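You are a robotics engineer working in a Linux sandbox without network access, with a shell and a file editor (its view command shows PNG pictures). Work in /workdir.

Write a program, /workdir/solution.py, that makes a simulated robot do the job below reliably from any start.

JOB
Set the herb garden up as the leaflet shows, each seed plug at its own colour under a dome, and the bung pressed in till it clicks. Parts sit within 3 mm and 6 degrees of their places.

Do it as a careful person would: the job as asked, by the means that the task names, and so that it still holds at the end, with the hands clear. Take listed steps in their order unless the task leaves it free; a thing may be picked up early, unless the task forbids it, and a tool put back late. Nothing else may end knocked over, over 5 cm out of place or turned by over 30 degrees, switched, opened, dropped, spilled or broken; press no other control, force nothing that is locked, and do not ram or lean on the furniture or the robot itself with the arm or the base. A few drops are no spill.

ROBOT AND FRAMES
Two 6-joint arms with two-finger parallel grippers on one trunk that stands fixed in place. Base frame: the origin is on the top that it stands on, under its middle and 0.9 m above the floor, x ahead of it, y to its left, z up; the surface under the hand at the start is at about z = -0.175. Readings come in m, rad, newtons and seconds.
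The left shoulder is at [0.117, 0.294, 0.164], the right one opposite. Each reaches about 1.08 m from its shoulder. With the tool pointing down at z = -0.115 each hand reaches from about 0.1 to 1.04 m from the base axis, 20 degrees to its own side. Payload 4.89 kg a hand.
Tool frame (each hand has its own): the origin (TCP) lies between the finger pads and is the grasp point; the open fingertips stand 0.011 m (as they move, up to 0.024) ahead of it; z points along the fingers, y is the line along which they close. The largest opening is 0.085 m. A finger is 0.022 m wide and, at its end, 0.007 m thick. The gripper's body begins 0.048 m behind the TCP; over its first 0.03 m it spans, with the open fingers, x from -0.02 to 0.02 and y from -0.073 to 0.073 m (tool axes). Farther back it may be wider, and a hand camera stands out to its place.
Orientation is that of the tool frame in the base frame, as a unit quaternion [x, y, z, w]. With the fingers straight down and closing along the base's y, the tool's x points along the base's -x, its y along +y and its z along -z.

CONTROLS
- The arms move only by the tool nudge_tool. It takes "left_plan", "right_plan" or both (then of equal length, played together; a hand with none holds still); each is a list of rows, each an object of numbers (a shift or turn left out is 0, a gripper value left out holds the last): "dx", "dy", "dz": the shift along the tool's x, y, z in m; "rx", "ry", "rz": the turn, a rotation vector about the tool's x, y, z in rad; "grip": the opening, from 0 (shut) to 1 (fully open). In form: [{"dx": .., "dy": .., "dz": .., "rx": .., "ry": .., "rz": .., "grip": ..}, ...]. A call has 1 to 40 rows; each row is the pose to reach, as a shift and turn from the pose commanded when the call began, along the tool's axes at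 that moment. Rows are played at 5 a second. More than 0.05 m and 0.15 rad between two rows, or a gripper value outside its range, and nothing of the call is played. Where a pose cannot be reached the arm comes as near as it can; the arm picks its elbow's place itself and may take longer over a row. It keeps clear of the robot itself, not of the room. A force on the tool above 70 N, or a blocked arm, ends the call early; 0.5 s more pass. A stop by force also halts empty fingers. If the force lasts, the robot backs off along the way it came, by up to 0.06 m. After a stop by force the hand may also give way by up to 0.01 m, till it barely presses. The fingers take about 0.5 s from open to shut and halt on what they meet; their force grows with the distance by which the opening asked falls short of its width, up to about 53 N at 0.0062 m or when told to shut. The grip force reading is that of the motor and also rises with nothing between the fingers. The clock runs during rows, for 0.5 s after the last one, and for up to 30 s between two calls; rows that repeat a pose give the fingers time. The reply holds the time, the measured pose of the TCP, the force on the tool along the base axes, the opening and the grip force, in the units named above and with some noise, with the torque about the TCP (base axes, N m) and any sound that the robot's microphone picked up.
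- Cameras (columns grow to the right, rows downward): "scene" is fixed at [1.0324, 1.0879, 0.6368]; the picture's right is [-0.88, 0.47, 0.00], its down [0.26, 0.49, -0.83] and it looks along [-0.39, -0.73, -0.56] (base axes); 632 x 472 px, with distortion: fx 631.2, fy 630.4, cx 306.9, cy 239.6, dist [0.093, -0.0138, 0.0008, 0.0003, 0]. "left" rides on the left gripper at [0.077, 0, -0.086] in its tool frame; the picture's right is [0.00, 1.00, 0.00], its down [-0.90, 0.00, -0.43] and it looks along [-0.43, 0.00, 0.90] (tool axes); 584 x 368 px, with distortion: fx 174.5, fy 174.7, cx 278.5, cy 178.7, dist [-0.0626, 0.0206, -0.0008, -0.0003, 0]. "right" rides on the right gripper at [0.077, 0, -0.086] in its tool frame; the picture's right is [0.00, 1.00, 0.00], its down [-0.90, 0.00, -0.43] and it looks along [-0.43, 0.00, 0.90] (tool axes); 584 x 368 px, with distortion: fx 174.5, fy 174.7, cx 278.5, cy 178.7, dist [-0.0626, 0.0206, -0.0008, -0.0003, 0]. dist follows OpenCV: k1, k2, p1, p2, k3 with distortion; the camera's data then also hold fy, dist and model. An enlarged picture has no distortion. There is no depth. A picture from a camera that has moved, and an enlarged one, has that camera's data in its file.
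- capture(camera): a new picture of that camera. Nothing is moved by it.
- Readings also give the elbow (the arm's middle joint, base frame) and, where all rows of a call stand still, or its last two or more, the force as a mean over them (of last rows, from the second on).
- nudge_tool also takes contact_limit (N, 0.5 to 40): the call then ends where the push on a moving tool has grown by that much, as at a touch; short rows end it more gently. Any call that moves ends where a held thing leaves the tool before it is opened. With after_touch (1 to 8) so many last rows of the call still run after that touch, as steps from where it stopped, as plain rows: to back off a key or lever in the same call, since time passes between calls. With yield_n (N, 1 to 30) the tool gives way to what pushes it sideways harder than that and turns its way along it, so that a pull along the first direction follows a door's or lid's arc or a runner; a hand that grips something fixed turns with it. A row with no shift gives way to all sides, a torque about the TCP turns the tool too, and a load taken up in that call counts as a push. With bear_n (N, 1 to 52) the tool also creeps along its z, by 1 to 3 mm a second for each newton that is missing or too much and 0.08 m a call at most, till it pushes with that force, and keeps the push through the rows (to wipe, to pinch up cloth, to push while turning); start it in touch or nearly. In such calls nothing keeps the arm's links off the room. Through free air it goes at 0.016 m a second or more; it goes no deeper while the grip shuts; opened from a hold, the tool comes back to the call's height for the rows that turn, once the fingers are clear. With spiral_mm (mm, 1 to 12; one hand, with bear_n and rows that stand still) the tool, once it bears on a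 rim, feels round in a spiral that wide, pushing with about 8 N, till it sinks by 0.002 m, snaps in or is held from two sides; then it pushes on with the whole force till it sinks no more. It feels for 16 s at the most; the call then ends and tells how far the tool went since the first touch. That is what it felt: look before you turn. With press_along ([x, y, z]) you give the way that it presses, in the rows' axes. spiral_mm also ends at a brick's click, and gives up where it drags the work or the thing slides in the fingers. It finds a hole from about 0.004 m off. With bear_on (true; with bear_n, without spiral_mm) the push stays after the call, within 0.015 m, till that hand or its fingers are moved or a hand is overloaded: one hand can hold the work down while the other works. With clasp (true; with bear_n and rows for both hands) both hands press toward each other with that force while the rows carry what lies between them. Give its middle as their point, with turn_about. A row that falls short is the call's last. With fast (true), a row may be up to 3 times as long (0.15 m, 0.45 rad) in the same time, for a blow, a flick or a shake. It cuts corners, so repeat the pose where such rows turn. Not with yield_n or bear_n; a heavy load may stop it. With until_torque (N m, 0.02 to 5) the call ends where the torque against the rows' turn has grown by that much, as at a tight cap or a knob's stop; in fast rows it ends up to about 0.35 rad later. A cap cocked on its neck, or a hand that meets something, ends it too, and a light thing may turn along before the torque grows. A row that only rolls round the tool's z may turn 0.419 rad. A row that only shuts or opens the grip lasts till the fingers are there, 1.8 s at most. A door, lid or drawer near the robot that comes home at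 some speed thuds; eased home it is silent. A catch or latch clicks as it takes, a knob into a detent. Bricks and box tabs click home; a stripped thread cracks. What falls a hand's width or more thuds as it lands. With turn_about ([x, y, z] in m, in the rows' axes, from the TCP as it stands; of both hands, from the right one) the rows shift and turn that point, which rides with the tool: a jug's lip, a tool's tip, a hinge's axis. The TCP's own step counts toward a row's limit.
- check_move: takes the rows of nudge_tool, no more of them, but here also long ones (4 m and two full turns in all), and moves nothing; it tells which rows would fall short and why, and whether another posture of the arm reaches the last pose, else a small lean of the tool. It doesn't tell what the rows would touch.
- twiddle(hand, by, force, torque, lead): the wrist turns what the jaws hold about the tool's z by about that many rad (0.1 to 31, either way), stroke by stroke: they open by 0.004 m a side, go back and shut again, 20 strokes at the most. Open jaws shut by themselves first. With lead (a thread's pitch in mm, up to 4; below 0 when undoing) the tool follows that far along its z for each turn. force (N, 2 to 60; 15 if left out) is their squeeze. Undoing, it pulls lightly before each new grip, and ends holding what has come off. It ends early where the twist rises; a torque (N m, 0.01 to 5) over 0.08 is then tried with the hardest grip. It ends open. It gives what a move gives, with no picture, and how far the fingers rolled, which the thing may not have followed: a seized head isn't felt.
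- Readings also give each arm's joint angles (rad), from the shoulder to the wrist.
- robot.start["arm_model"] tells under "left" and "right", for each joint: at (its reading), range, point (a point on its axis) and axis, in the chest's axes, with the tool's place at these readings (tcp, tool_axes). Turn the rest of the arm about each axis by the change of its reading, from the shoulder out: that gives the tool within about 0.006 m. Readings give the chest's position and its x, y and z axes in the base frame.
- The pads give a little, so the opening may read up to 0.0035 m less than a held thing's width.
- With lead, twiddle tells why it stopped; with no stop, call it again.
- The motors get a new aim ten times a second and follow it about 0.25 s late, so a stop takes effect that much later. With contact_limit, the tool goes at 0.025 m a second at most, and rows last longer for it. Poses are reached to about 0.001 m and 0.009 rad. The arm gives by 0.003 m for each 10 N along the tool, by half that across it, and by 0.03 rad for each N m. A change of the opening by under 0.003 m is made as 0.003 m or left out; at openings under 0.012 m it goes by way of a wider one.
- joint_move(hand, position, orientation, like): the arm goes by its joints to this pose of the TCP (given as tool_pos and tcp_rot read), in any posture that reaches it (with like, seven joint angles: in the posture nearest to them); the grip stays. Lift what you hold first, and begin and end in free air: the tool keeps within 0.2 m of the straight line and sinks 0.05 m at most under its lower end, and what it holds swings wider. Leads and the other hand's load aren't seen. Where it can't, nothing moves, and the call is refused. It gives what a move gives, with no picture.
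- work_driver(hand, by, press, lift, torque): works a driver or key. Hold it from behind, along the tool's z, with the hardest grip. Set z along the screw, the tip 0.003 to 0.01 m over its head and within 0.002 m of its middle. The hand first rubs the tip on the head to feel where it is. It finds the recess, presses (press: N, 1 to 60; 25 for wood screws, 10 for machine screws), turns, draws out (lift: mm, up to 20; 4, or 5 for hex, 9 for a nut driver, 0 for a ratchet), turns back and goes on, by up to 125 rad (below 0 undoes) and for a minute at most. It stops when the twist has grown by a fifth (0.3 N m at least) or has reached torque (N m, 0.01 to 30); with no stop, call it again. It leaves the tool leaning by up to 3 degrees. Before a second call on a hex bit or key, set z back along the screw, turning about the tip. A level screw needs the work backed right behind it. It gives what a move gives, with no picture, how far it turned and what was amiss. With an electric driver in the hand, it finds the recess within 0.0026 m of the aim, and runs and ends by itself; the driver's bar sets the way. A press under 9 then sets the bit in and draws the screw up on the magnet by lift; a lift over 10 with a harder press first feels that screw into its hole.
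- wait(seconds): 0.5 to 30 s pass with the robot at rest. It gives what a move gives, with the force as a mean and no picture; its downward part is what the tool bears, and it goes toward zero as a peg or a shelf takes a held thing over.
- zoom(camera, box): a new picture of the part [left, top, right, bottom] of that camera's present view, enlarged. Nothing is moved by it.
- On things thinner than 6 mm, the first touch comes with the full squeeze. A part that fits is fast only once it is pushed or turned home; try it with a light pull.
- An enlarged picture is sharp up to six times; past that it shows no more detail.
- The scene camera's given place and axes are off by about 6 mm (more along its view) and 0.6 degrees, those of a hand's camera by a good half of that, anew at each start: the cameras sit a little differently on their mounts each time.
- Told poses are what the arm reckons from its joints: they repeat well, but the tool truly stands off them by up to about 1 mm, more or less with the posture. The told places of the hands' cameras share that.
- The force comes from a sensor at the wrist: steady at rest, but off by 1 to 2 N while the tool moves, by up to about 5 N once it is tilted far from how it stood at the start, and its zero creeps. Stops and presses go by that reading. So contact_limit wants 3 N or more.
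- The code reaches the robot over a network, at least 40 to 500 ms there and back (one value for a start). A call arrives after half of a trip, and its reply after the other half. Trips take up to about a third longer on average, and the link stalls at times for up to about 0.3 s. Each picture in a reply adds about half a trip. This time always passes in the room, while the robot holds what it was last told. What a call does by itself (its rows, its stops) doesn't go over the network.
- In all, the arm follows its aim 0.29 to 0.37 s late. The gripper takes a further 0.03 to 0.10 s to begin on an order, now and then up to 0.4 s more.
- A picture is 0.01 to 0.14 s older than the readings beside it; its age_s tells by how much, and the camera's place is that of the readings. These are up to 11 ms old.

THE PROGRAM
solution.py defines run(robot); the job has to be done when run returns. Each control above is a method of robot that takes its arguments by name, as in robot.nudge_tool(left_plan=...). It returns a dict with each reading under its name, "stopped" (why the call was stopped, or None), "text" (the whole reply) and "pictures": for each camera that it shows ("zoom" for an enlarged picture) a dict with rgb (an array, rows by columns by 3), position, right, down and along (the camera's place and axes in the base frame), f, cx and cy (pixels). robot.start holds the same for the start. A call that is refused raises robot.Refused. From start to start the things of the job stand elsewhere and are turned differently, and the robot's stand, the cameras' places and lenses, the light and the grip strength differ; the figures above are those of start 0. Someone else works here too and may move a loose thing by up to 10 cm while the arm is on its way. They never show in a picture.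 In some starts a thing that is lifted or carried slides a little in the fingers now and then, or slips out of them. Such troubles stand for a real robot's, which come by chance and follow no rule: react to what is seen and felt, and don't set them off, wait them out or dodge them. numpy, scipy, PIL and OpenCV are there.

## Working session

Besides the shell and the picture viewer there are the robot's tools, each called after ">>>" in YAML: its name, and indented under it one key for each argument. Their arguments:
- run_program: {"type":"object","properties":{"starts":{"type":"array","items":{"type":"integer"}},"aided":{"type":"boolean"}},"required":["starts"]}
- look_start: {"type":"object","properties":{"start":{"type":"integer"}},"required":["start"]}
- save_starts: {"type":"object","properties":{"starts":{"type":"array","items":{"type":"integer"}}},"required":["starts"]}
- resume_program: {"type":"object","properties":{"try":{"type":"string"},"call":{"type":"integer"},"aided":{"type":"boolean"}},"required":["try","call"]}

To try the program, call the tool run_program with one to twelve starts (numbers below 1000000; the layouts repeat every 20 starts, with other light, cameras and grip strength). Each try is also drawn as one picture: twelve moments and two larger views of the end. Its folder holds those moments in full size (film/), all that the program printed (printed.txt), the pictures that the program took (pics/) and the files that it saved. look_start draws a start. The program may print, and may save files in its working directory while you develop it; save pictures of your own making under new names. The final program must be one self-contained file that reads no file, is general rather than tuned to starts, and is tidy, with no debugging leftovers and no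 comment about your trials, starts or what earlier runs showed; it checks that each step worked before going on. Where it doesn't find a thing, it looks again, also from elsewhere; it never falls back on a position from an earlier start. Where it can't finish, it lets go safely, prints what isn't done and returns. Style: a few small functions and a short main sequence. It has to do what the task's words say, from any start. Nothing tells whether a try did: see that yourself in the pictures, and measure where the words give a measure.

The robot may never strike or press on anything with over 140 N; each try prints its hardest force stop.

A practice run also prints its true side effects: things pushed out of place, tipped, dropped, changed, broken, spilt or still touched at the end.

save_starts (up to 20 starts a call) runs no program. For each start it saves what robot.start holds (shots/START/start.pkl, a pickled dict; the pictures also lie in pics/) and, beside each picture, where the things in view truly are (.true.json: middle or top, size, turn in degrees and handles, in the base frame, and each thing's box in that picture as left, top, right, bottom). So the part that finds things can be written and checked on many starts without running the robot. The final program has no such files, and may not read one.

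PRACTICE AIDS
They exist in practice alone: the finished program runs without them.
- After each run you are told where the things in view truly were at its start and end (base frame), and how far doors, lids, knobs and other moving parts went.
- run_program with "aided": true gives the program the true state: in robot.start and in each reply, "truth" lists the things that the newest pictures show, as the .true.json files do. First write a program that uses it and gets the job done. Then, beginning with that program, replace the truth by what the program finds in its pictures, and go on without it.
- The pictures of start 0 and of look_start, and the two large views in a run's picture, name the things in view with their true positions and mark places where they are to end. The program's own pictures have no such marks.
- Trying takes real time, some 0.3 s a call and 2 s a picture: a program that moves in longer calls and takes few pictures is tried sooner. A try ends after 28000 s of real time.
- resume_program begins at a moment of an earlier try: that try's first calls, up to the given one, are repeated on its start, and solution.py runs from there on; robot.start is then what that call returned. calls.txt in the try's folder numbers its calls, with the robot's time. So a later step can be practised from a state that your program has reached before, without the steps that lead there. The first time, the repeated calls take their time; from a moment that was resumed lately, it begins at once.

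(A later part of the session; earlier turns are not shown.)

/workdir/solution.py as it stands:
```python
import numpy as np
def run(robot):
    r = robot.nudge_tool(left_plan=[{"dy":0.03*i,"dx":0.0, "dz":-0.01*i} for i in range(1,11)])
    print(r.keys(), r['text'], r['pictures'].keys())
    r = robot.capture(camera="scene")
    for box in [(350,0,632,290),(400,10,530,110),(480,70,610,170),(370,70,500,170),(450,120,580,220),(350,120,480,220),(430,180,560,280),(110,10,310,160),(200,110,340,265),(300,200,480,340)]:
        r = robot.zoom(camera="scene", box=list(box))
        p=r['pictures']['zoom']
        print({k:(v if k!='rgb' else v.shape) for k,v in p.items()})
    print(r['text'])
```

View /workdir/v/a.png

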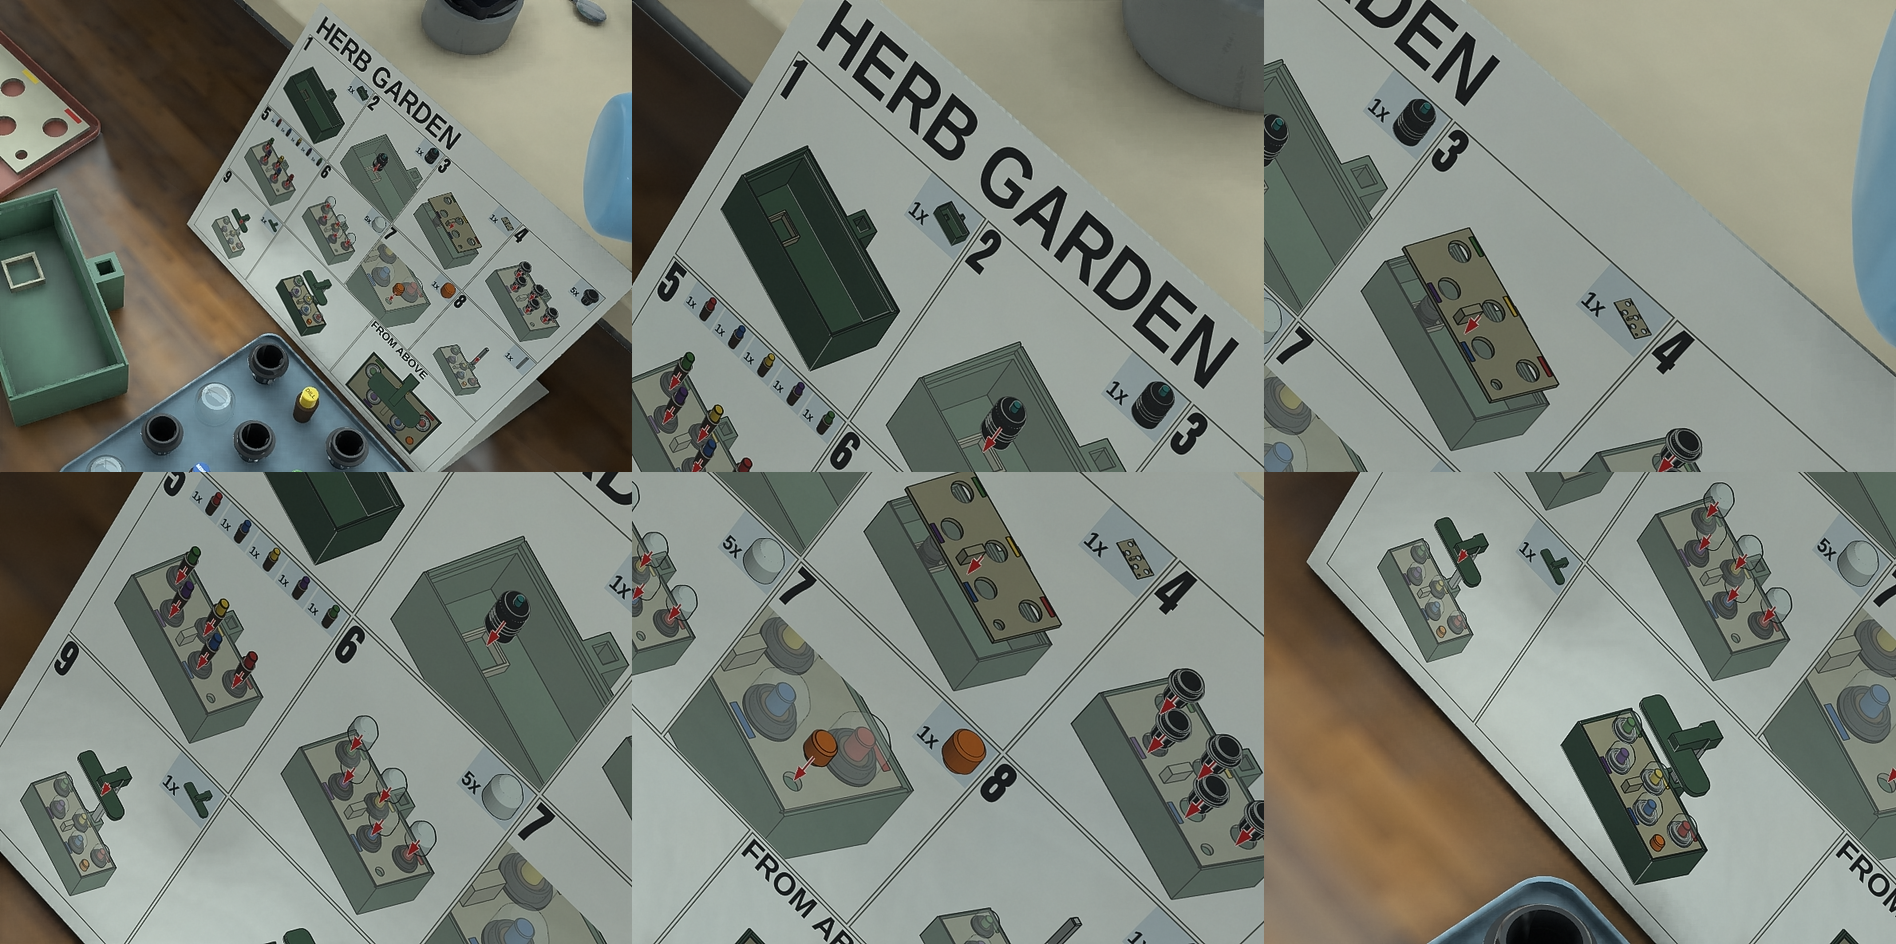

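View /workdir/v/b.png

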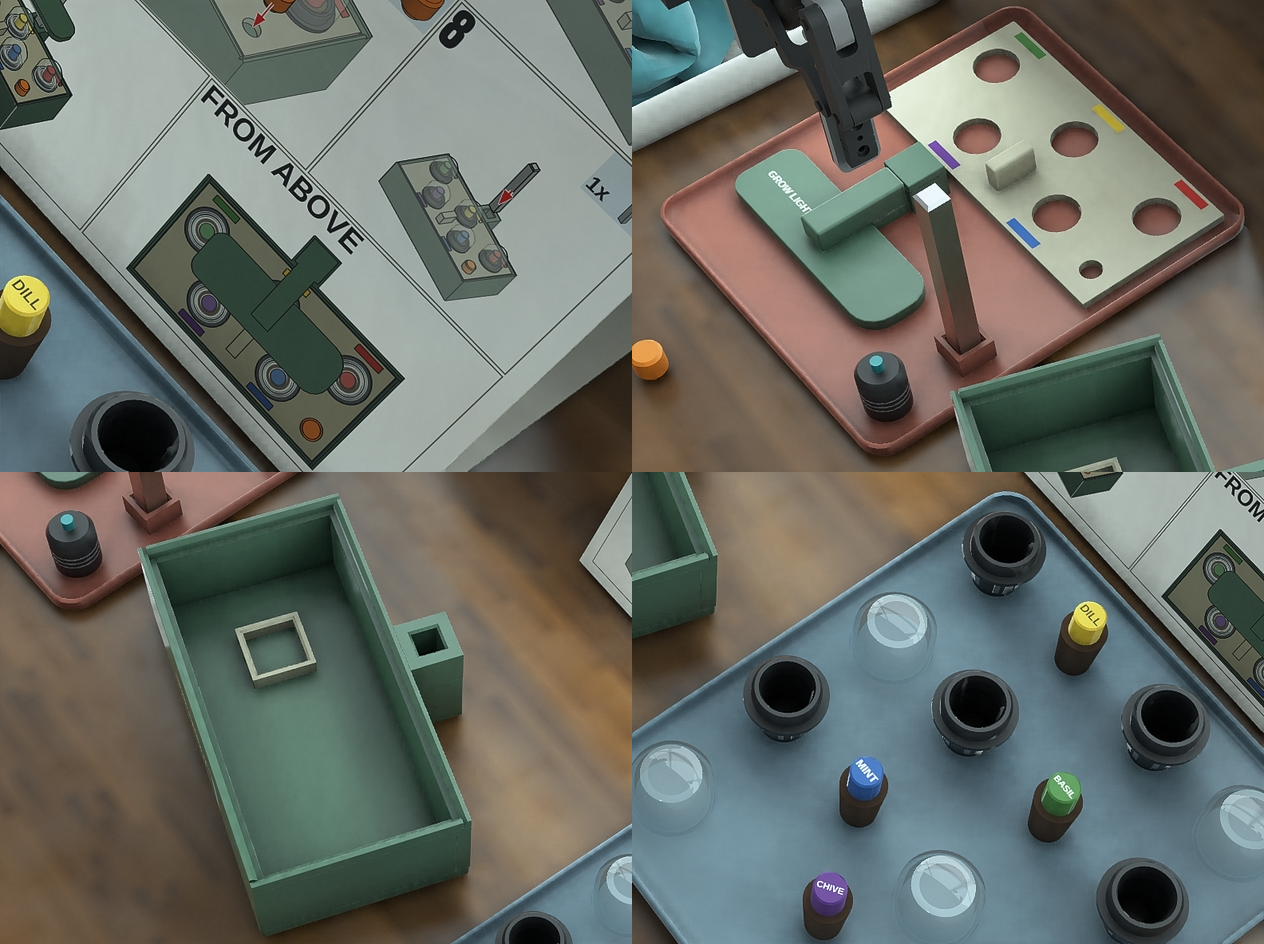

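```bash
cd /workdir
python3 -c "
import pickle,numpy as np
A=[];
for i in range(20):
    d=pickle.load(open(f'shots/{i}/start.pkl','rb'))
    for h in ['left','right']:
        p=d['pictures'][h]; R=np.array(d['arm_model'][h]['tool_axes']).T
        C=np.array([p['right'],p['down'],p['along']]).T
        A.append(np.r_[R.T@(p['position']-np.array(d[h+'_tool_pos'])),(R.T@C).ravel()])
A=np.array(A);print(A.mean(0).round(5),A.std(0).round(5))
"
cat > explore_base.py <<'EOF'
import numpy as np, json, pickle
from scipy.spatial.transform import Rotation as Rot
DOWN=np.diag([-1.,1.,-1.])
CAMP=np.array([0.077,0,-0.086]); a=np.arcsin(0.431)
CAMR=np.array([[0,1,0],[-np.cos(a),0,-np.sin(a)],[-np.sin(a),0,np.cos(a)]]).T
def Rz(a): return Rot.from_rotvec([0,0,a]).as_matrix()
class X:
    def __init__(s,robot):
        s.r=robot; s.last=robot.start; s.log=[]
    def pose(s,h):
        return np.array(s.last[h+'_tool_pos']),Rot.from_quat(s.last[h+'_tcp_rot']).as_matrix()
    def move(s,h,p,R,grip=None,step=0.04,hold=2,**kw):
        p0,R0=s.pose(h); d=R0.T@(np.array(p)-p0); w=Rot.from_matrix(R0.T@R).as_rotvec()
        n=int(max(1,np.ceil(np.linalg.norm(d)/step),np.ceil(np.linalg.norm(w)/0.14)))
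        n=min(n,40-hold)
        rows=[]
        for k in list(range(1,n+1))+[n]*hold:
            row=dict(zip(['dx','dy','dz','rx','ry','rz'],map(float,np.r_[d,w]*k/n)))
            if grip is not None: row['grip']=grip
            rows.append(row)
        s.last=s.r.nudge_tool(**{h+'_plan':rows},**kw)
        p1,R1=s.pose(h)
        extra=[k for k in s.last if not k.startswith(('left_','right_','chest')) and k not in('t','text','stopped','pictures','truth') and 'joints allow' not in k]
        print(h,'err mm',((p1-p)*1000).round(1),'deg',np.degrees(Rot.from_matrix(R1@R.T).as_rotvec()).round(2),'q',s.last[h+'_joint angles'],'F',s.last[h+'_wrist_force'],'open',s.last[h+'_opening'],s.last[h+'_grip_force'],s.last['stopped'],extra)
        return s.last
    def grip(s,h,g):
        s.last=s.r.nudge_tool(**{h+'_plan':[{'grip':g}]*3})
        print(h,'grip',g,s.last[h+'_opening'],s.last[h+'_grip_force'],s.last[h+'_wrist_force'])
    def view(s,h,target,dist,yaw,tilt):
        """camera at dist from target; tilt = angle of the line of sight from vertical (positive: camera on its own side)"""
        los=Rz(yaw)@np.array([np.sin(tilt),0,-np.cos(tilt)])
        lean=max(0,tilt-0.35)
        R=Rz(yaw)@Rot.from_rotvec([0,-lean,0]).as_matrix()@DOWN
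        s.move(h,np.array(target)-los*dist-R@CAMP,R)
    def zoom(s,h,target,radius,tag=''):
        p,R=s.pose(h); c=(R@CAMR).T@(np.array(target)-(p+R@CAMP))
        u,v=278.5+174.5*c[0]/c[2],178.7+174.7*c[1]/c[2]; r=174.5*radius/c[2]*np.linalg.norm(c)/c[2]
        w,hh=r*584/368,r
        box=[max(0,u-w),max(0,v-hh),min(584,u+w),min(368,v+hh)]
        z=s.r.zoom(camera=h,box=[int(round(b)) for b in box])
        s.log.append(dict(tag=tag,hand=h,pic=z['pictures']['zoom'],truth=z.get('truth'),pose=(p,R),opening=s.last[h+'_opening']))
        return z
    def cap(s,h,tag=''):
        z=s.r.capture(camera=h)
        s.log.append(dict(tag=tag,hand=h,pic=z['pictures'][h],truth=z.get('truth'),pose=s.pose(h) if h!='scene' else None))
        return z
    def save(s): pickle.dump(s.log,open('log.pkl','wb'))
EOF
cat explore_base.py > solution.py; cat >> solution.py <<'EOF'
def run(robot):
    x=X(robot)
    T=[0.553,-0.049,-0.12]
    for yaw,tilt,d in [(0,0,0.25),(1.57,0.3,0.25),(2.9,0.3,0.25),(1.2,0.9,0.25),(-0.3,0.9,0.25),(-1.57,0.3,0.25),(-2.5,0.8,0.25)]:
        x.view('right',T,d,yaw,tilt); z=x.zoom('right',T,0.13,'tank')
    print(z.keys(), z['text'])
    T=[0.42,-0.371,-0.16]
    for yaw,tilt,d in [(-1.57,0.3,0.25),(0,0,0.25),(1.57,0.3,0.25),(2.6,0.9,0.25)]:
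        x.view('right',T,d,yaw,tilt); x.zoom('right',T,0.11,'deck')
    T=[0.56,-0.36,-0.15]
    for yaw,tilt,d in [(2.6,0.9,0.28),(1.57,1.0,0.28),(0,0,0.25),(0,0.9,0.28),(-1.57,0.9,0.28)]:
        x.view('right',T,d,yaw,tilt); x.zoom('right',T,0.12,'lamp')
    x.save()
    for l in x.log: print(l['tag'],[t['name'] for t in l['truth']])
EOF
```

```text
[ 7.6850e-02  9.0000e-05 -8.5980e-02 -4.6000e-04 -9.0276e-01 -4.3013e-01
  1.0000e+00 -4.3000e-04 -1.7000e-04 -4.0000e-05 -4.3013e-01  9.0276e-01] [0.00064 0.00055 0.00071 0.00086 0.00048 0.001   0.      0.00088 0.00083
 0.00086 0.001   0.00048]
```

>>> run_program:
  starts: [1]
  aided: true

```text
start 1: the program ran to its end; ended at 57 s after 32 calls; force stops 0; side effects: none; picture: runs/004_start1/film.png
truly, at the start (base frame, m): herb garden tank middle [0.553, -0.049, -0.14], turned 73.0 degrees; little water pump middle [0.615, -0.258, -0.149], turned 94.0 degrees; planting deck middle [0.42, -0.371, -0.158], turned 94.0 degrees; black net cup middle [0.404, 0.159, -0.15], turned 90.0 degrees; basil seed plug middle [0.478, 0.287, -0.144], turned 90.0 degrees; clear sprouting dome middle [0.404, 0.351, -0.154], turned 90.0 degrees; black net cup middle [0.404, 0.287, -0.15], turned 90.0 degrees; chive seed plug middle [0.604, 0.26, -0.144], turned 124.0 degrees; clear sprouting dome middle [0.478, 0.159, -0.154], turned 90.0 degrees; black net cup middle [0.478, 0.223, -0.15], turned 90.0 degrees; dill seed plug middle [0.404, 0.223, -0.144], turned 90.0 degrees; clear sprouting dome middle [0.552, 0.287, -0.154], turned 90.0 degrees; black net cup middle [0.478, 0.351, -0.15], turned 90.0 degrees; mint seed plug middle [0.552, 0.223, -0.144], turned 90.0 degrees; clear sprouting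 dome middle [0.626, 0.159, -0.154], turned 90.0 degrees; black net cup middle [0.552, 0.159, -0.15], turned 90.0 degrees
truly, at the end (base frame, m): herb garden tank middle [0.553, -0.049, -0.14], turned 73.0 degrees; little water pump middle [0.615, -0.258, -0.149], turned 94.0 degrees; planting deck middle [0.42, -0.371, -0.158], turned 94.0 degrees; black net cup middle [0.404, 0.159, -0.15], turned 90.0 degrees; basil seed plug middle [0.478, 0.287, -0.144], turned 90.0 degrees; clear sprouting dome middle [0.404, 0.351, -0.154], turned 90.0 degrees; black net cup middle [0.404, 0.287, -0.15], turned 90.0 degrees; chive seed plug middle [0.604, 0.26, -0.144], turned 124.0 degrees; clear sprouting dome middle [0.478, 0.159, -0.154], turned 90.0 degrees; black net cup middle [0.478, 0.223, -0.15], turned 90.0 degrees; dill seed plug middle [0.404, 0.223, -0.144], turned 90.0 degrees; clear sprouting dome middle [0.552, 0.287, -0.154], turned 90.0 degrees; black net cup middle [0.478, 0.351, -0.15], turned 90.0 degrees; mint seed plug middle [0.552, 0.223, -0.144], turned 90.0 degrees; clear sprouting dome middle [0.626, 0.159, -0.154], turned 90.0 degrees; black net cup middle [0.552, 0.159, -0.15], turned 90.0 degrees
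ting deck', 'black net cup', 'basil seed plug', 'clear sprouting dome', 'black net cup', 'chive seed plug', 'clear sprouting dome', 'black net cup', 'dill seed plug', 'clear sprouting dome', 'black net cup', 'mint seed plug', 'clear sprouting dome', 'black net cup']
deck ['herb garden tank', 'little water pump', 'planting deck', 'black net cup', 'basil seed plug', 'clear sprouting dome', 'black net cup', 'chive seed plug', 'clear sprouting dome', 'black net cup', 'dill seed plug', 'clear sprouting dome', 'black net cup', 'mint seed plug', 'clear sprouting dome', 'black net cup']
deck ['herb garden tank', 'little water pump', 'planting deck', 'black net cup', 'basil seed plug', 'clear sprouting dome', 'black net cup', 'chive seed plug', 'clear sprouting dome', 'black net cup', 'dill seed plug', 'clear sprouting dome', 'black net cup', 'mint seed plug', 'clear sprouting dome', 'black net cup']
lamp ['herb garden tank', 'little water pump', 'planting deck', 'black net cup', 'basil seed plug', 'clear sprouting dome', 'black net cup', 'chive seed plug', 'clear sprouting dome', 'black net cup', 'dill seed plug', 'clear sprouting dome', 'black net cup', 'mint seed plug', 'clear sprouting dome', 'black net cup']
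lamp ['herb garden tank', 'little water pump', 'planting deck', 'black net cup', 'basil seed plug', 'clear sprouting dome', 'black net cup', 'chive seed plug', 'clear sprouting dome', 'black net cup', 'dill seed plug', 'clear sprouting dome', 'black net cup', 'mint seed plug', 'clear sprouting dome', 'black net cup']
lamp ['herb garden tank', 'little water pump', 'planting deck', 'black net cup', 'basil seed plug', 'clear sprouting dome', 'black net cup', 'chive seed plug', 'clear sprouting dome', 'black net cup', 'dill seed plug', 'clear sprouting dome', 'black net cup', 'mint seed plug', 'clear sprouting dome', 'black net cup']
lamp ['herb garden tank', 'little water pump', 'planting deck', 'black net cup', 'basil seed plug', 'clear sprouting dome', 'black net cup', 'chive seed plug', 'clear sprouting dome', 'black net cup', 'dill seed plug', 'clear sprouting dome', 'black net cup', 'mint seed plug', 'clear sprouting dome', 'black net cup']
lamp ['herb garden tank', 'little water pump', 'planting deck', 'black net cup', 'basil seed plug', 'clear sprouting dome', 'black net cup', 'chive seed plug', 'clear sprouting dome', 'black net cup', 'dill seed plug', 'clear sprouting dome', 'black net cup', 'mint seed plug', 'clear sprouting dome', 'black net cup']
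```

```bash
cd /workdir; ls runs/004_start1; head -n 22 runs/004_start1/printed.txt | cut -c1-260; cat > mont.py <<'EOF'
import sys,cv2,numpy as np
def mont(ims,cols,out,scale=1):
    h=max(i.shape[0] for i in ims); w=max(i.shape[1] for i in ims)
    ims=[cv2.copyMakeBorder(i,0,h-i.shape[0],0,w-i.shape[1],cv2.BORDER_CONSTANT) for i in ims]
    while len(ims)%cols: ims.append(np.zeros_like(ims[0]))
    m=np.vstack([np.hstack(ims[i:i+cols]) for i in range(0,len(ims),cols)])
    if scale!=1: m=cv2.resize(m,None,fx=scale,fy=scale,interpolation=cv2.INTER_AREA if scale<1 else cv2.INTER_CUBIC)
    cv2.imwrite(out,m)
if __name__=='__main__':
    mont([cv2.imread(f) for f in sys.argv[4:]],int(sys.argv[2]),sys.argv[1],float(sys.argv[3]))
EOF
ls runs/004_start1/pics/*zoom.png | head -9 | xargs python3 mont.py v/a.png 3 1;  ls runs/004_start1/pics/*zoom.png | tail -7 | xargs python3 mont.py v/b.png 3 1
```

```text
calls.txt
film
film.png
log.pkl
pics
printed.txt
solution.py
right err mm [-0.3  0.4  0.1] deg [0.11 0.   0.  ] q [0.379, 0.614, 0.0, 1.567, 2.183, 1.569, 0.379] F [0.3, -0.2, -0.1] open 0.0851 0.0 None []
right err mm [ 0.1 -0.3  0.1] deg [-0.   -0.16  0.05] q [0.431, 0.515, 0.0, 1.778, 2.297, 1.571, -1.14] F [0.3, -0.2, 0.6] open 0.0851 0.1 None []
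right err mm [ 0.7  0.1 -0.5] deg [ 0.01  0.11 -0.17] q [0.428, 0.511, 0.0, 1.785, 2.295, 1.571, -2.468] F [0.0, 0.3, 1.0] open 0.0851 0.1 None []
right err mm [-0.3 -0.8  0.6] deg [-0.05 -0.07  0.22] q [0.093, 0.454, 0.0, 2.302, 3.021, 1.084, -1.047] F [0.9, 0.7, 0.5] open 0.0851 0.1 None []
right err mm [-0.1  0.5  0.4] deg [-0.24 -0.37  0.05] q [0.723, 0.56, 0.0, 2.094, 2.969, 2.039, 0.944] F [-0.5, -0.1, 0.0] open 0.0851 0.0 None []
right err mm [ 0.4 -0.7 -0.9] deg [-0.    0.49 -0.05] q [0.419, 0.513, 0.0, 1.782, 2.286, 1.567, 1.99] F [-0.1, 0.0, 0.2] open 0.0851 0.0 None []
right err mm [-0.3  0.2 -0. ] deg [ 0.32 -0.09  0.03] q [0.475, 0.899, 0.0, 1.084, 1.543, 1.641, 2.99] F [0.3, -0.6, 0.9] open 0.0851 0.1 None []
dict_keys(['stopped', 'text', '1.93 times; it has an f, cx and cy of its own', 'truth', 'pictures']) 1.93 times; it has an f, cx and cy of its own
right err mm [-0.6  0.5  1. ] deg [-0.41 -0.08 -0.21] q [-0.246, 0.138, 0.0, 2.531, 2.672, 1.578, 1.328] F [0.6, 0.1, 1.0] open 0.0851 0.1 None []
right err mm [0.2 0.3 0.1] deg [ 0.11  0.11 -0.11] q [-0.197, 0.253, 0.0, 2.314, 2.566, 1.569, -0.197] F [0.2, 0.0, 0.7] open 0.0851 0.0 None []
right err mm [-0.2 -0.4 -0.1] deg [ 0.08 -0.08  0.21] q [-0.237, 0.143, 0.0, 2.531, 2.677, 1.569, -1.81] F [0.8, 0.2, 1.2] open 0.0851 0.0 None []
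right err mm [-0.  -0.4 -0.1] deg [-0.01  0.17  0.07] q [-0.36, 0.513, 0.0, 1.988, 1.957, 1.477, -2.986] F [1.0, 0.3, 0.8] open 0.0851 0.0 None []
right err mm [ 0.2  0.5 -0.3] deg [-0.04  0.18 -0.04] q [-0.278, 0.744, 0.0, 1.45, 1.658, 1.435, -2.915] F [0.6, 0.1, 0.7] open 0.0851 0.0 None []
right err mm [-0.2 -0.6  0.3] deg [ 0.04 -0.31 -0.06] q [-0.648, 0.511, 0.0, 2.018, 2.101, 1.063, -2.332] F [0.9, 0.3, 0.5] open 0.0851 0.1 None []
right err mm [-0.3  0.  -0.4] deg [ 0.11  0.11 -0.23] q [-0.131, 0.478, 0.0, 1.908, 2.384, 1.569, -0.127] F [0.8, 0.1, 0.5] open 0.0851 0.0 None []
right err mm [ 0.  -0.6 -0.1] deg [-0.06  0.05  0.22] q [-0.297, 0.513, 0.0, 2.779, 3.822, 1.417, -0.258] F [-0.1, 0.4, 0.2] open 0.0851 0.1 None []
right err mm [-0.1 -0.1  0. ] deg [ 0.08 -0.06  0.05] q [0.3, 0.559, 0.0, 1.922, 2.302, 2.094, 1.918] F [-0.8, -0.5, 0.5] open 0.0851 0.0 None []
tank ['herb garden tank', 'little water pump', 'planting deck', 'black net cup', 'basil seed plug', 'clear sprouting dome', 'black net cup', 'chive seed plug', 'clear sprouting dome', 'black net cup', 'dill seed plug', 'clear sprouting dome', 'black net cup', 
tank ['herb garden tank', 'little water pump', 'planting deck', 'black net cup', 'basil seed plug', 'clear sprouting dome', 'black net cup', 'chive seed plug', 'clear sprouting dome', 'black net cup', 'dill seed plug', 'clear sprouting dome', 'black net cup', 
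tank ['herb garden tank', 'little water pump', 'planting deck', 'black net cup', 'basil seed plug', 'clear sprouting dome', 'black net cup', 'chive seed plug', 'clear sprouting dome', 'black net cup', 'dill seed plug', 'clear sprouting dome', 'black net cup', 
tank ['herb garden tank', 'little water pump', 'planting deck', 'black net cup', 'basil seed plug', 'clear sprouting dome', 'black net cup', 'chive seed plug', 'clear sprouting dome', 'black net cup', 'dill seed plug', 'clear sprouting dome', 'black net cup', 
tank ['herb garden tank', 'little water pump', 'planting deck', 'black net cup', 'basil seed plug', 'clear sprouting dome', 'black net cup', 'chive seed plug', 'clear sprouting dome', 'black net cup', 'dill seed plug', 'clear sprouting dome', 'black net cup', 
```

View /workdir/v/a.png

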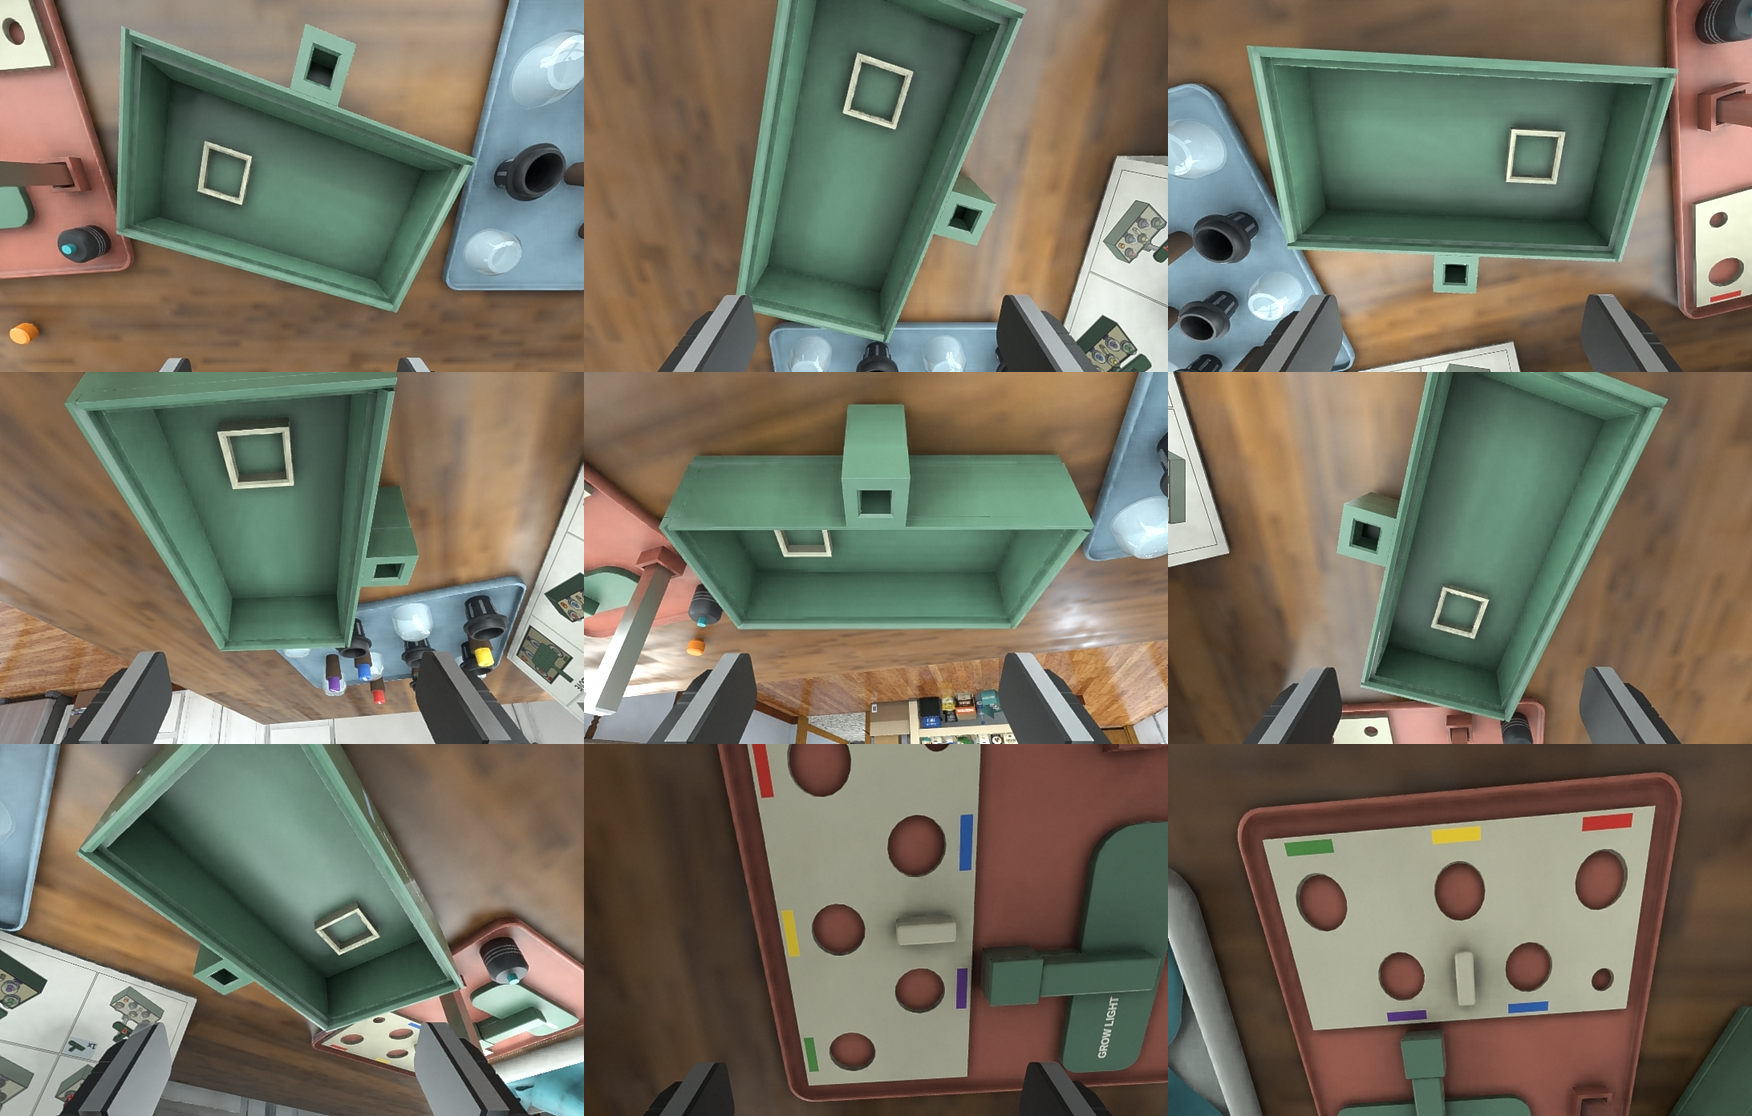

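View /workdir/v/b.png

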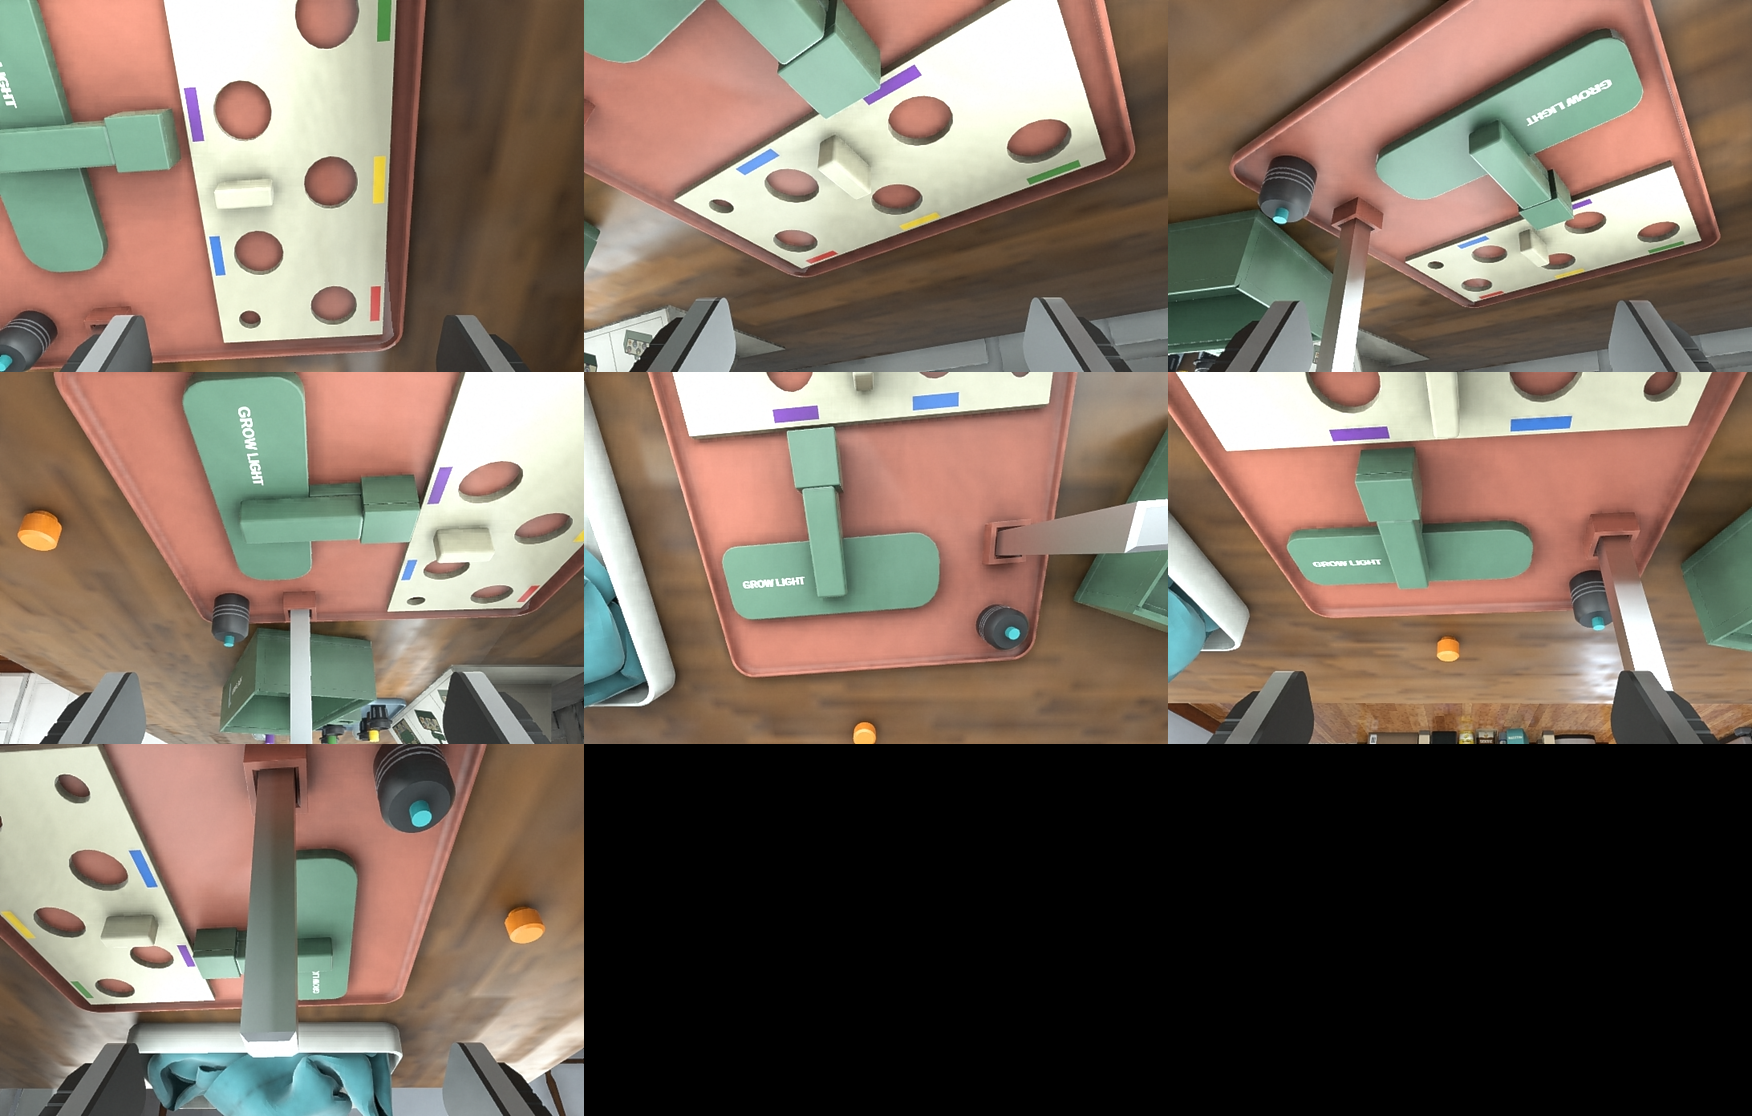

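```bash
cd /workdir; python3 -c "
import pickle,numpy as np
from scipy.spatial.transform import Rotation as Rot
from explore_base import *
L=pickle.load(open('runs/004_start1/log.pkl','rb'))
for l in L:
    p,R=l['pose'];c=l['pic'];C=np.array([c['right'],c['down'],c['along']]).T
    print((R.T@(c['position']-p)*1000).round(2),(Rot.from_matrix(R.T@C@CAMR.T).as_rotvec()*1000).round(1),c['age_s'],c['f'])
"
cat explore_base.py > solution.py; cat >> solution.py <<'EOF'
def run(robot):
    x=X(robot)
    def orbit(h,T,views,rad,tag):
        for yaw,tilt,d in views:
            x.view(h,T,d,yaw,tilt); z=x.zoom(h,T,rad,tag)
    orbit('left',[0.552,0.159,-0.15],[(0,0,0.19),(1.57,0.35,0.19),(1.57,0.9,0.19),(2.4,0.35,0.19)],0.035,'cup')
    orbit('left',[0.626,0.159,-0.154],[(2.4,0.0,0.19),(2.4,0.9,0.2),(2.4,1.15,0.26),(1.2,0.35,0.19)],0.035,'dome')
    orbit('left',[0.604,0.26,-0.144],[(1.2,0.0,0.19),(2.4,0.35,0.19),(2.6,0.9,0.19),(2.6,1.15,0.25)],0.038,'plug')
    x.move('left',[0.55,0.35,0.15],DOWN)
    x.cap('left')
    x.move('right',[0.7,-0.3,0.12],DOWN)
    orbit('right',[0.615,-0.258,-0.149],[(0,0,0.28),(1.57,0.3,0.25),(2.6,0.3,0.2),(2.6,0.9,0.2),(2.6,1.15,0.25)],0.035,'pump')
    orbit('right',[0.705,-0.345,-0.165],[(2.6,0.9,0.2),(2.6,0.0,0.18),(1.2,0.3,0.18),(1.2,1.15,0.25)],0.035,'bung')
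    x.move('right',[0.7,-0.3,0.1],Rz(1.2)@DOWN)
    x.move('right',[0.55,-0.15,0.1],DOWN)
    orbit('right',[0.48,-0.028,-0.105],[(0,0,0.17),(0,0.6,0.17),(1.57,0.3,0.17),(2.9,0.3,0.17)],0.03,'socket')
    orbit('right',[0.56,-0.17,-0.11],[(2.9,0.3,0.25),(1.2,0.3,0.22),(-1.2,0.5,0.22)],0.04,'rim')
    x.save()
EOF
```

```text
[ 76.4    0.47 -85.2 ] [ 0.6 -1.2  0.6] 0.032 274.5
[ 76.2    0.86 -85.5 ] [2.1 0.7 1.2] 0.03 330.9
[ 76.2    0.86 -85.45] [-0.7  2.6  1.7] 0.031 329.8
[ 76.1    0.54 -85.2 ] [ 1.3  0.5 -0.9] 0.048 337.1
[ 75.89  -0.12 -85.14] [-1.8  0.4 -0.8] 0.032 334.7
[ 76.3    0.58 -85.31] [-1.1 -0.7 -0.4] 0.047 328.6
[ 76.22   0.39 -85.47] [-2.3  1.9  1.1] 0.054 336.0
[ 76.3    0.7  -85.24] [ 0.1 -0.2  0.4] 0.055 394.7
[ 76.47   0.52 -85.05] [ 1.5 -1.2  0.3] 0.039 326.3
[ 76.38   0.6  -85.41] [2.7 2.2 1.7] 0.027 393.1
[ 76.26   0.85 -85.66] [1.7 4.  1. ] 0.038 398.6
[ 76.06   0.54 -85.63] [ 1.4  3.8 -0.9] 0.043 409.1
[ 76.41   0.48 -85.19] [ 0.3  1.1 -1.1] 0.041 410.9
[ 76.07   0.27 -85.25] [-0.1 -1.6  0.2] 0.048 298.7
[ 76.14   0.49 -85.17] [ 1.5 -1.7 -0. ] 0.056 410.9
[ 76.49   0.62 -85.2 ] [-1.6 -1.8  1.7] 0.047 410.9
```

>>> run_program:
  starts: [1]

```text
start 1: the program ran to its end; ended at 96 s after 61 calls; force stops 0; side effects: none; picture: runs/005_start1/film.png
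truly, at the start (base frame, m): herb garden tank middle [0.553, -0.049, -0.14], turned 73.0 degrees; little water pump middle [0.615, -0.258, -0.149], turned 94.0 degrees; planting deck middle [0.42, -0.371, -0.158], turned 94.0 degrees; black net cup middle [0.404, 0.159, -0.15], turned 90.0 degrees; basil seed plug middle [0.478, 0.287, -0.144], turned 90.0 degrees; clear sprouting dome middle [0.404, 0.351, -0.154], turned 90.0 degrees; black net cup middle [0.404, 0.287, -0.15], turned 90.0 degrees; chive seed plug middle [0.604, 0.26, -0.144], turned 124.0 degrees; clear sprouting dome middle [0.478, 0.159, -0.154], turned 90.0 degrees; black net cup middle [0.478, 0.223, -0.15], turned 90.0 degrees; dill seed plug middle [0.404, 0.223, -0.144], turned 90.0 degrees; clear sprouting dome middle [0.552, 0.287, -0.154], turned 90.0 degrees; black net cup middle [0.478, 0.351, -0.15], turned 90.0 degrees; mint seed plug middle [0.552, 0.223, -0.144], turned 90.0 degrees; clear sprouting dome middle [0.626, 0.159, -0.154], turned 90.0 degrees; black net cup middle [0.552, 0.159, -0.15], turned 90.0 degrees
truly, at the end (base frame, m): herb garden tank middle [0.553, -0.049, -0.14], turned 73.0 degrees; little water pump middle [0.615, -0.258, -0.149], turned 94.0 degrees; planting deck middle [0.42, -0.371, -0.158], turned 94.0 degrees; black net cup middle [0.404, 0.159, -0.15], turned 90.0 degrees; basil seed plug middle [0.478, 0.287, -0.144], turned 90.0 degrees; clear sprouting dome middle [0.404, 0.351, -0.154], turned 90.0 degrees; black net cup middle [0.404, 0.287, -0.15], turned 90.0 degrees; chive seed plug middle [0.604, 0.26, -0.144], turned 124.0 degrees; clear sprouting dome middle [0.478, 0.159, -0.154], turned 90.0 degrees; black net cup middle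 [0.478, 0.223, -0.15], turned 90.0 degrees; dill seed plug middle [0.404, 0.223, -0.144], turned 90.0 degrees; clear sprouting dome middle [0.552, 0.287, -0.154], turned 90.0 degrees; black net cup middle [0.478, 0.351, -0.15], turned 90.0 degrees; mint seed plug middle [0.552, 0.223, -0.144], turned 90.0 degrees; clear sprouting dome middle [0.626, 0.159, -0.154], turned 90.0 degrees; black net cup middle [0.58, 0.17, -0.15], turned 90.0 degrees
1 0.0 None []
right err mm [ 0.1 -0.3 -0. ] deg [-0.   -0.16 -0.04] q [0.054, 0.494, 0.0, 1.918, 2.416, 1.571, -1.515] F [0.3, 0.2, 1.5] open 0.0851 0.0 None []
right err mm [ 0.4 -0.5  0.4] deg [0.03 0.11 0.07] q [0.068, 0.569, 0.0, 1.972, 2.539, 1.569, -2.534] F [0.1, 0.3, 1.1] open 0.0851 0.0 None []
right err mm [-0.7  0.2 -0.2] deg [-0.1   0.08 -0.15] q [-0.087, 0.819, 0.0, 1.468, 1.782, 1.339, -2.745] F [1.2, 0.3, 1.1] open 0.0851 0.1 None []
right err mm [ 0.2  0.3 -0. ] deg [ 0.02 -0.16 -0.1 ] q [-0.15, 1.061, 0.0, 1.002, 1.304, 1.292, -2.861] F [1.2, -0.1, 1.0] open 0.0851 0.0 None []
right err mm [0.3 0.  0. ] deg [0.04 0.01 0.41] q [-0.187, 1.018, 0.0, 1.103, 1.599, 1.393, -2.841] F [1.3, 0.3, 0.5] open 0.0851 0.0 None []
right err mm [-0.3  0.3  0.3] deg [ 0.22 -0.06  0.07] q [-0.035, 0.66, 0.0, 1.904, 2.564, 1.567, -2.635] F [0.8, 0.2, 0.8] open 0.0851 0.0 None []
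right err mm [ 0.4  0.2 -0.4] deg [-0.38  0.15 -0.36] q [-0.054, 0.782, 0.0, 1.672, 2.452, 1.578, -1.248] F [0.1, 0.3, 0.8] open 0.0851 0.0 None []
right err mm [-0.1 -0.8 -0.3] deg [ 0.32  0.01 -0.04] q [-0.579, 0.754, 0.0, 1.939, 2.478, 0.787, -1.866] F [1.1, 0.7, -0.1] open 0.0851 0.2 None []
right err mm [ 0.1  0.8 -0.5] deg [-0.09 -0.06 -0.1 ] q [-0.019, 0.487, 0.0, 1.613, 2.101, 1.573, -1.218] F [0.6, 0.0, 0.4] open 0.0851 0.1 None []
right err mm [-0.9 -0.8  0.3] deg [-0.34  0.    0.46] q [0.264, 0.295, 0.0, 1.895, 2.189, 1.576, 0.255] F [0.5, -0.2, 1.0] open 0.0851 0.1 None []
right err mm [ 0.2  0.8 -0.1] deg [ 0.11 -0.11  0.  ] q [0.456, 0.632, 0.0, 1.759, 2.393, 1.571, 0.456] F [0.0, 0.2, 0.9] open 0.0851 0.1 None []
right err mm [-0.1 -0.1  0.8] deg [0.   0.32 0.  ] q [0.572, 0.552, 0.0, 2.068, 2.827, 1.702, 0.559] F [0.6, -0.2, 0.5] open 0.0851 0.0 None []
right err mm [0.2 0.4 0.1] deg [ 0.08 -0.24 -0.04] q [0.557, 0.579, 0.0, 1.89, 2.477, 1.573, -1.011] F [0.4, 0.0, 0.9] open 0.0851 0.1 None []
right err mm [ 0.1 -0.5 -0.3] deg [ 0.34 -0.04 -0.41] q [0.548, 0.529, 0.0, 1.991, 2.522, 1.569, -2.346] F [0.8, -0.3, 0.3] open 0.0851 0.1 None []
right err mm [0.8 1.2 0.6] deg [-0.21  0.14  0.17] q [0.227, 0.386, 0.0, 1.951, 2.334, 1.574, -2.676] F [0.7, -0.3, 0.5] open 0.0851 0.0 None []
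right err mm [ 0.2 -0.4  0. ] deg [ 0.   0.  -0.1] q [0.239, 0.456, 0.0, 1.944, 2.402, 1.571, -0.962] F [-0.1, -0.5, 0.6] open 0.0851 0.1 None []
right err mm [-0.4  0.1  0.2] deg [ 0.01 -0.02  0.26] q [0.318, 0.468, 0.0, 1.955, 2.433, 1.721, 1.511] F [0.5, 0.0, 0.6] open 0.0851 0.1 None []
```

```bash
cd /workdir; ls runs/005_start1/pics/*zoom.png | head -12 | xargs python3 mont.py v/a.png 4 0.8;  ls runs/005_start1/pics/*zoom.png | tail -16 | xargs python3 mont.py v/b.png 4 0.8; head -14 runs/005_start1/printed.txt | cut -c1-200
```

```text
left err mm [-0.5 -0.4  0.2] deg [0. 0. 0.] q [0.215, 0.665, 0.0, 1.787, 2.452, 1.571, 0.215] F [0.2, 0.3, 0.1] open 0.0851 0.0 None []
left err mm [ 0.3  0.3 -0.1] deg [-0.08 -0.24 -0.28] q [0.223, 0.578, 0.0, 2.023, 2.604, 1.571, 1.789] F [-0.1, -0.5, 0.4] open 0.0851 0.1 None []
left err mm [ 0.6  0.6 -0.5] deg [-0.    0.4   0.41] q [0.503, 0.759, 0.0, 1.689, 2.154, 2.042, 2.15] F [-0.9, 0.2, -0.2] open 0.0851 0.1 None []
left err mm [-0.3 -0.6  0.7] deg [ 0.    0.   -0.22] q [0.236, 0.569, 0.0, 2.037, 2.606, 1.571, 2.632] F [0.0, -0.8, 0.0] open 0.0851 0.0 None []
left err mm [0.1 0.9 0.2] deg [0.   0.   0.29] q [0.143, 0.56, 0.0, 2.023, 2.581, 1.571, 2.546] F [-0.2, -0.8, 0.3] open 0.0851 0.2 None []
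left err mm [-0.8 -0.8  0. ] deg [ 0.09 -0.55 -0.11] q [0.33, 0.988, 0.0, 1.133, 1.616, 1.785, 2.787] F [-0.4, -0.9, -0.2] open 0.0851 0.1 None []
left err mm [-4.6  4.  -1. ] deg [-0.86 -0.74 -0.04] q [0.379, 1.531, 0.0, 0.028, 0.812, 1.82, 2.876] F [-0.4, -1.1, -0.4] open 0.0851 0.2 None ['left hand out of reach, approached as far as the arm c
left err mm [-0.5  0.5  0.3] deg [ 0.22  0.29 -0.1 ] q [0.195, 0.688, 0.0, 1.798, 2.482, 1.573, 1.393] F [-0.4, -0.3, 0.1] open 0.0851 0.1 None []
left err mm [ 0.2 -0.1 -1.2] deg [-0.22 -0.29 -0.1 ] q [-0.082, 0.581, 0.0, 1.937, 2.522, 1.567, 1.115] F [-0.7, -0.7, 0.2] open 0.0851 0.1 None []
left err mm [ 0.  -0.2  0.3] deg [ 0.11 -0.04  0.18] q [0.035, 0.571, 0.0, 2.005, 2.576, 1.571, 2.438] F [0.3, -0.5, 0.2] open 0.0851 0.1 None []
left err mm [-0.3  0.3 -0.4] deg [-0.25  0.24  0.02] q [0.155, 0.86, 0.0, 1.384, 1.726, 1.763, 2.806] F [-0.6, -0.6, -0.8] open 0.0851 0.1 None []
left err mm [ 0.1 -0.1  0.2] deg [ 0.1  -0.03 -0.01] q [0.213, 1.194, 0.0, 0.712, 1.133, 1.806, 2.911] F [-0.4, -0.9, -1.4] open 0.0851 0.1 None []
left err mm [-0.1 -0.6  0.1] deg [ 0.11 -0.34 -0.11] q [-0.131, 0.084, 0.0, 2.011, 2.1, 1.571, -0.133] F [0.4, 0.2, 0.2] open 0.0851 0.0 None []
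right err mm [ 0.5 -0.4 -0.2] deg [ 0.11 -0.11  0.  ] q [-0.023, 0.464, 0.0, 1.592, 2.056, 1.569, -0.023] F [0.7, 0.6, 0.7] open 0.0851 0.2 None []
```

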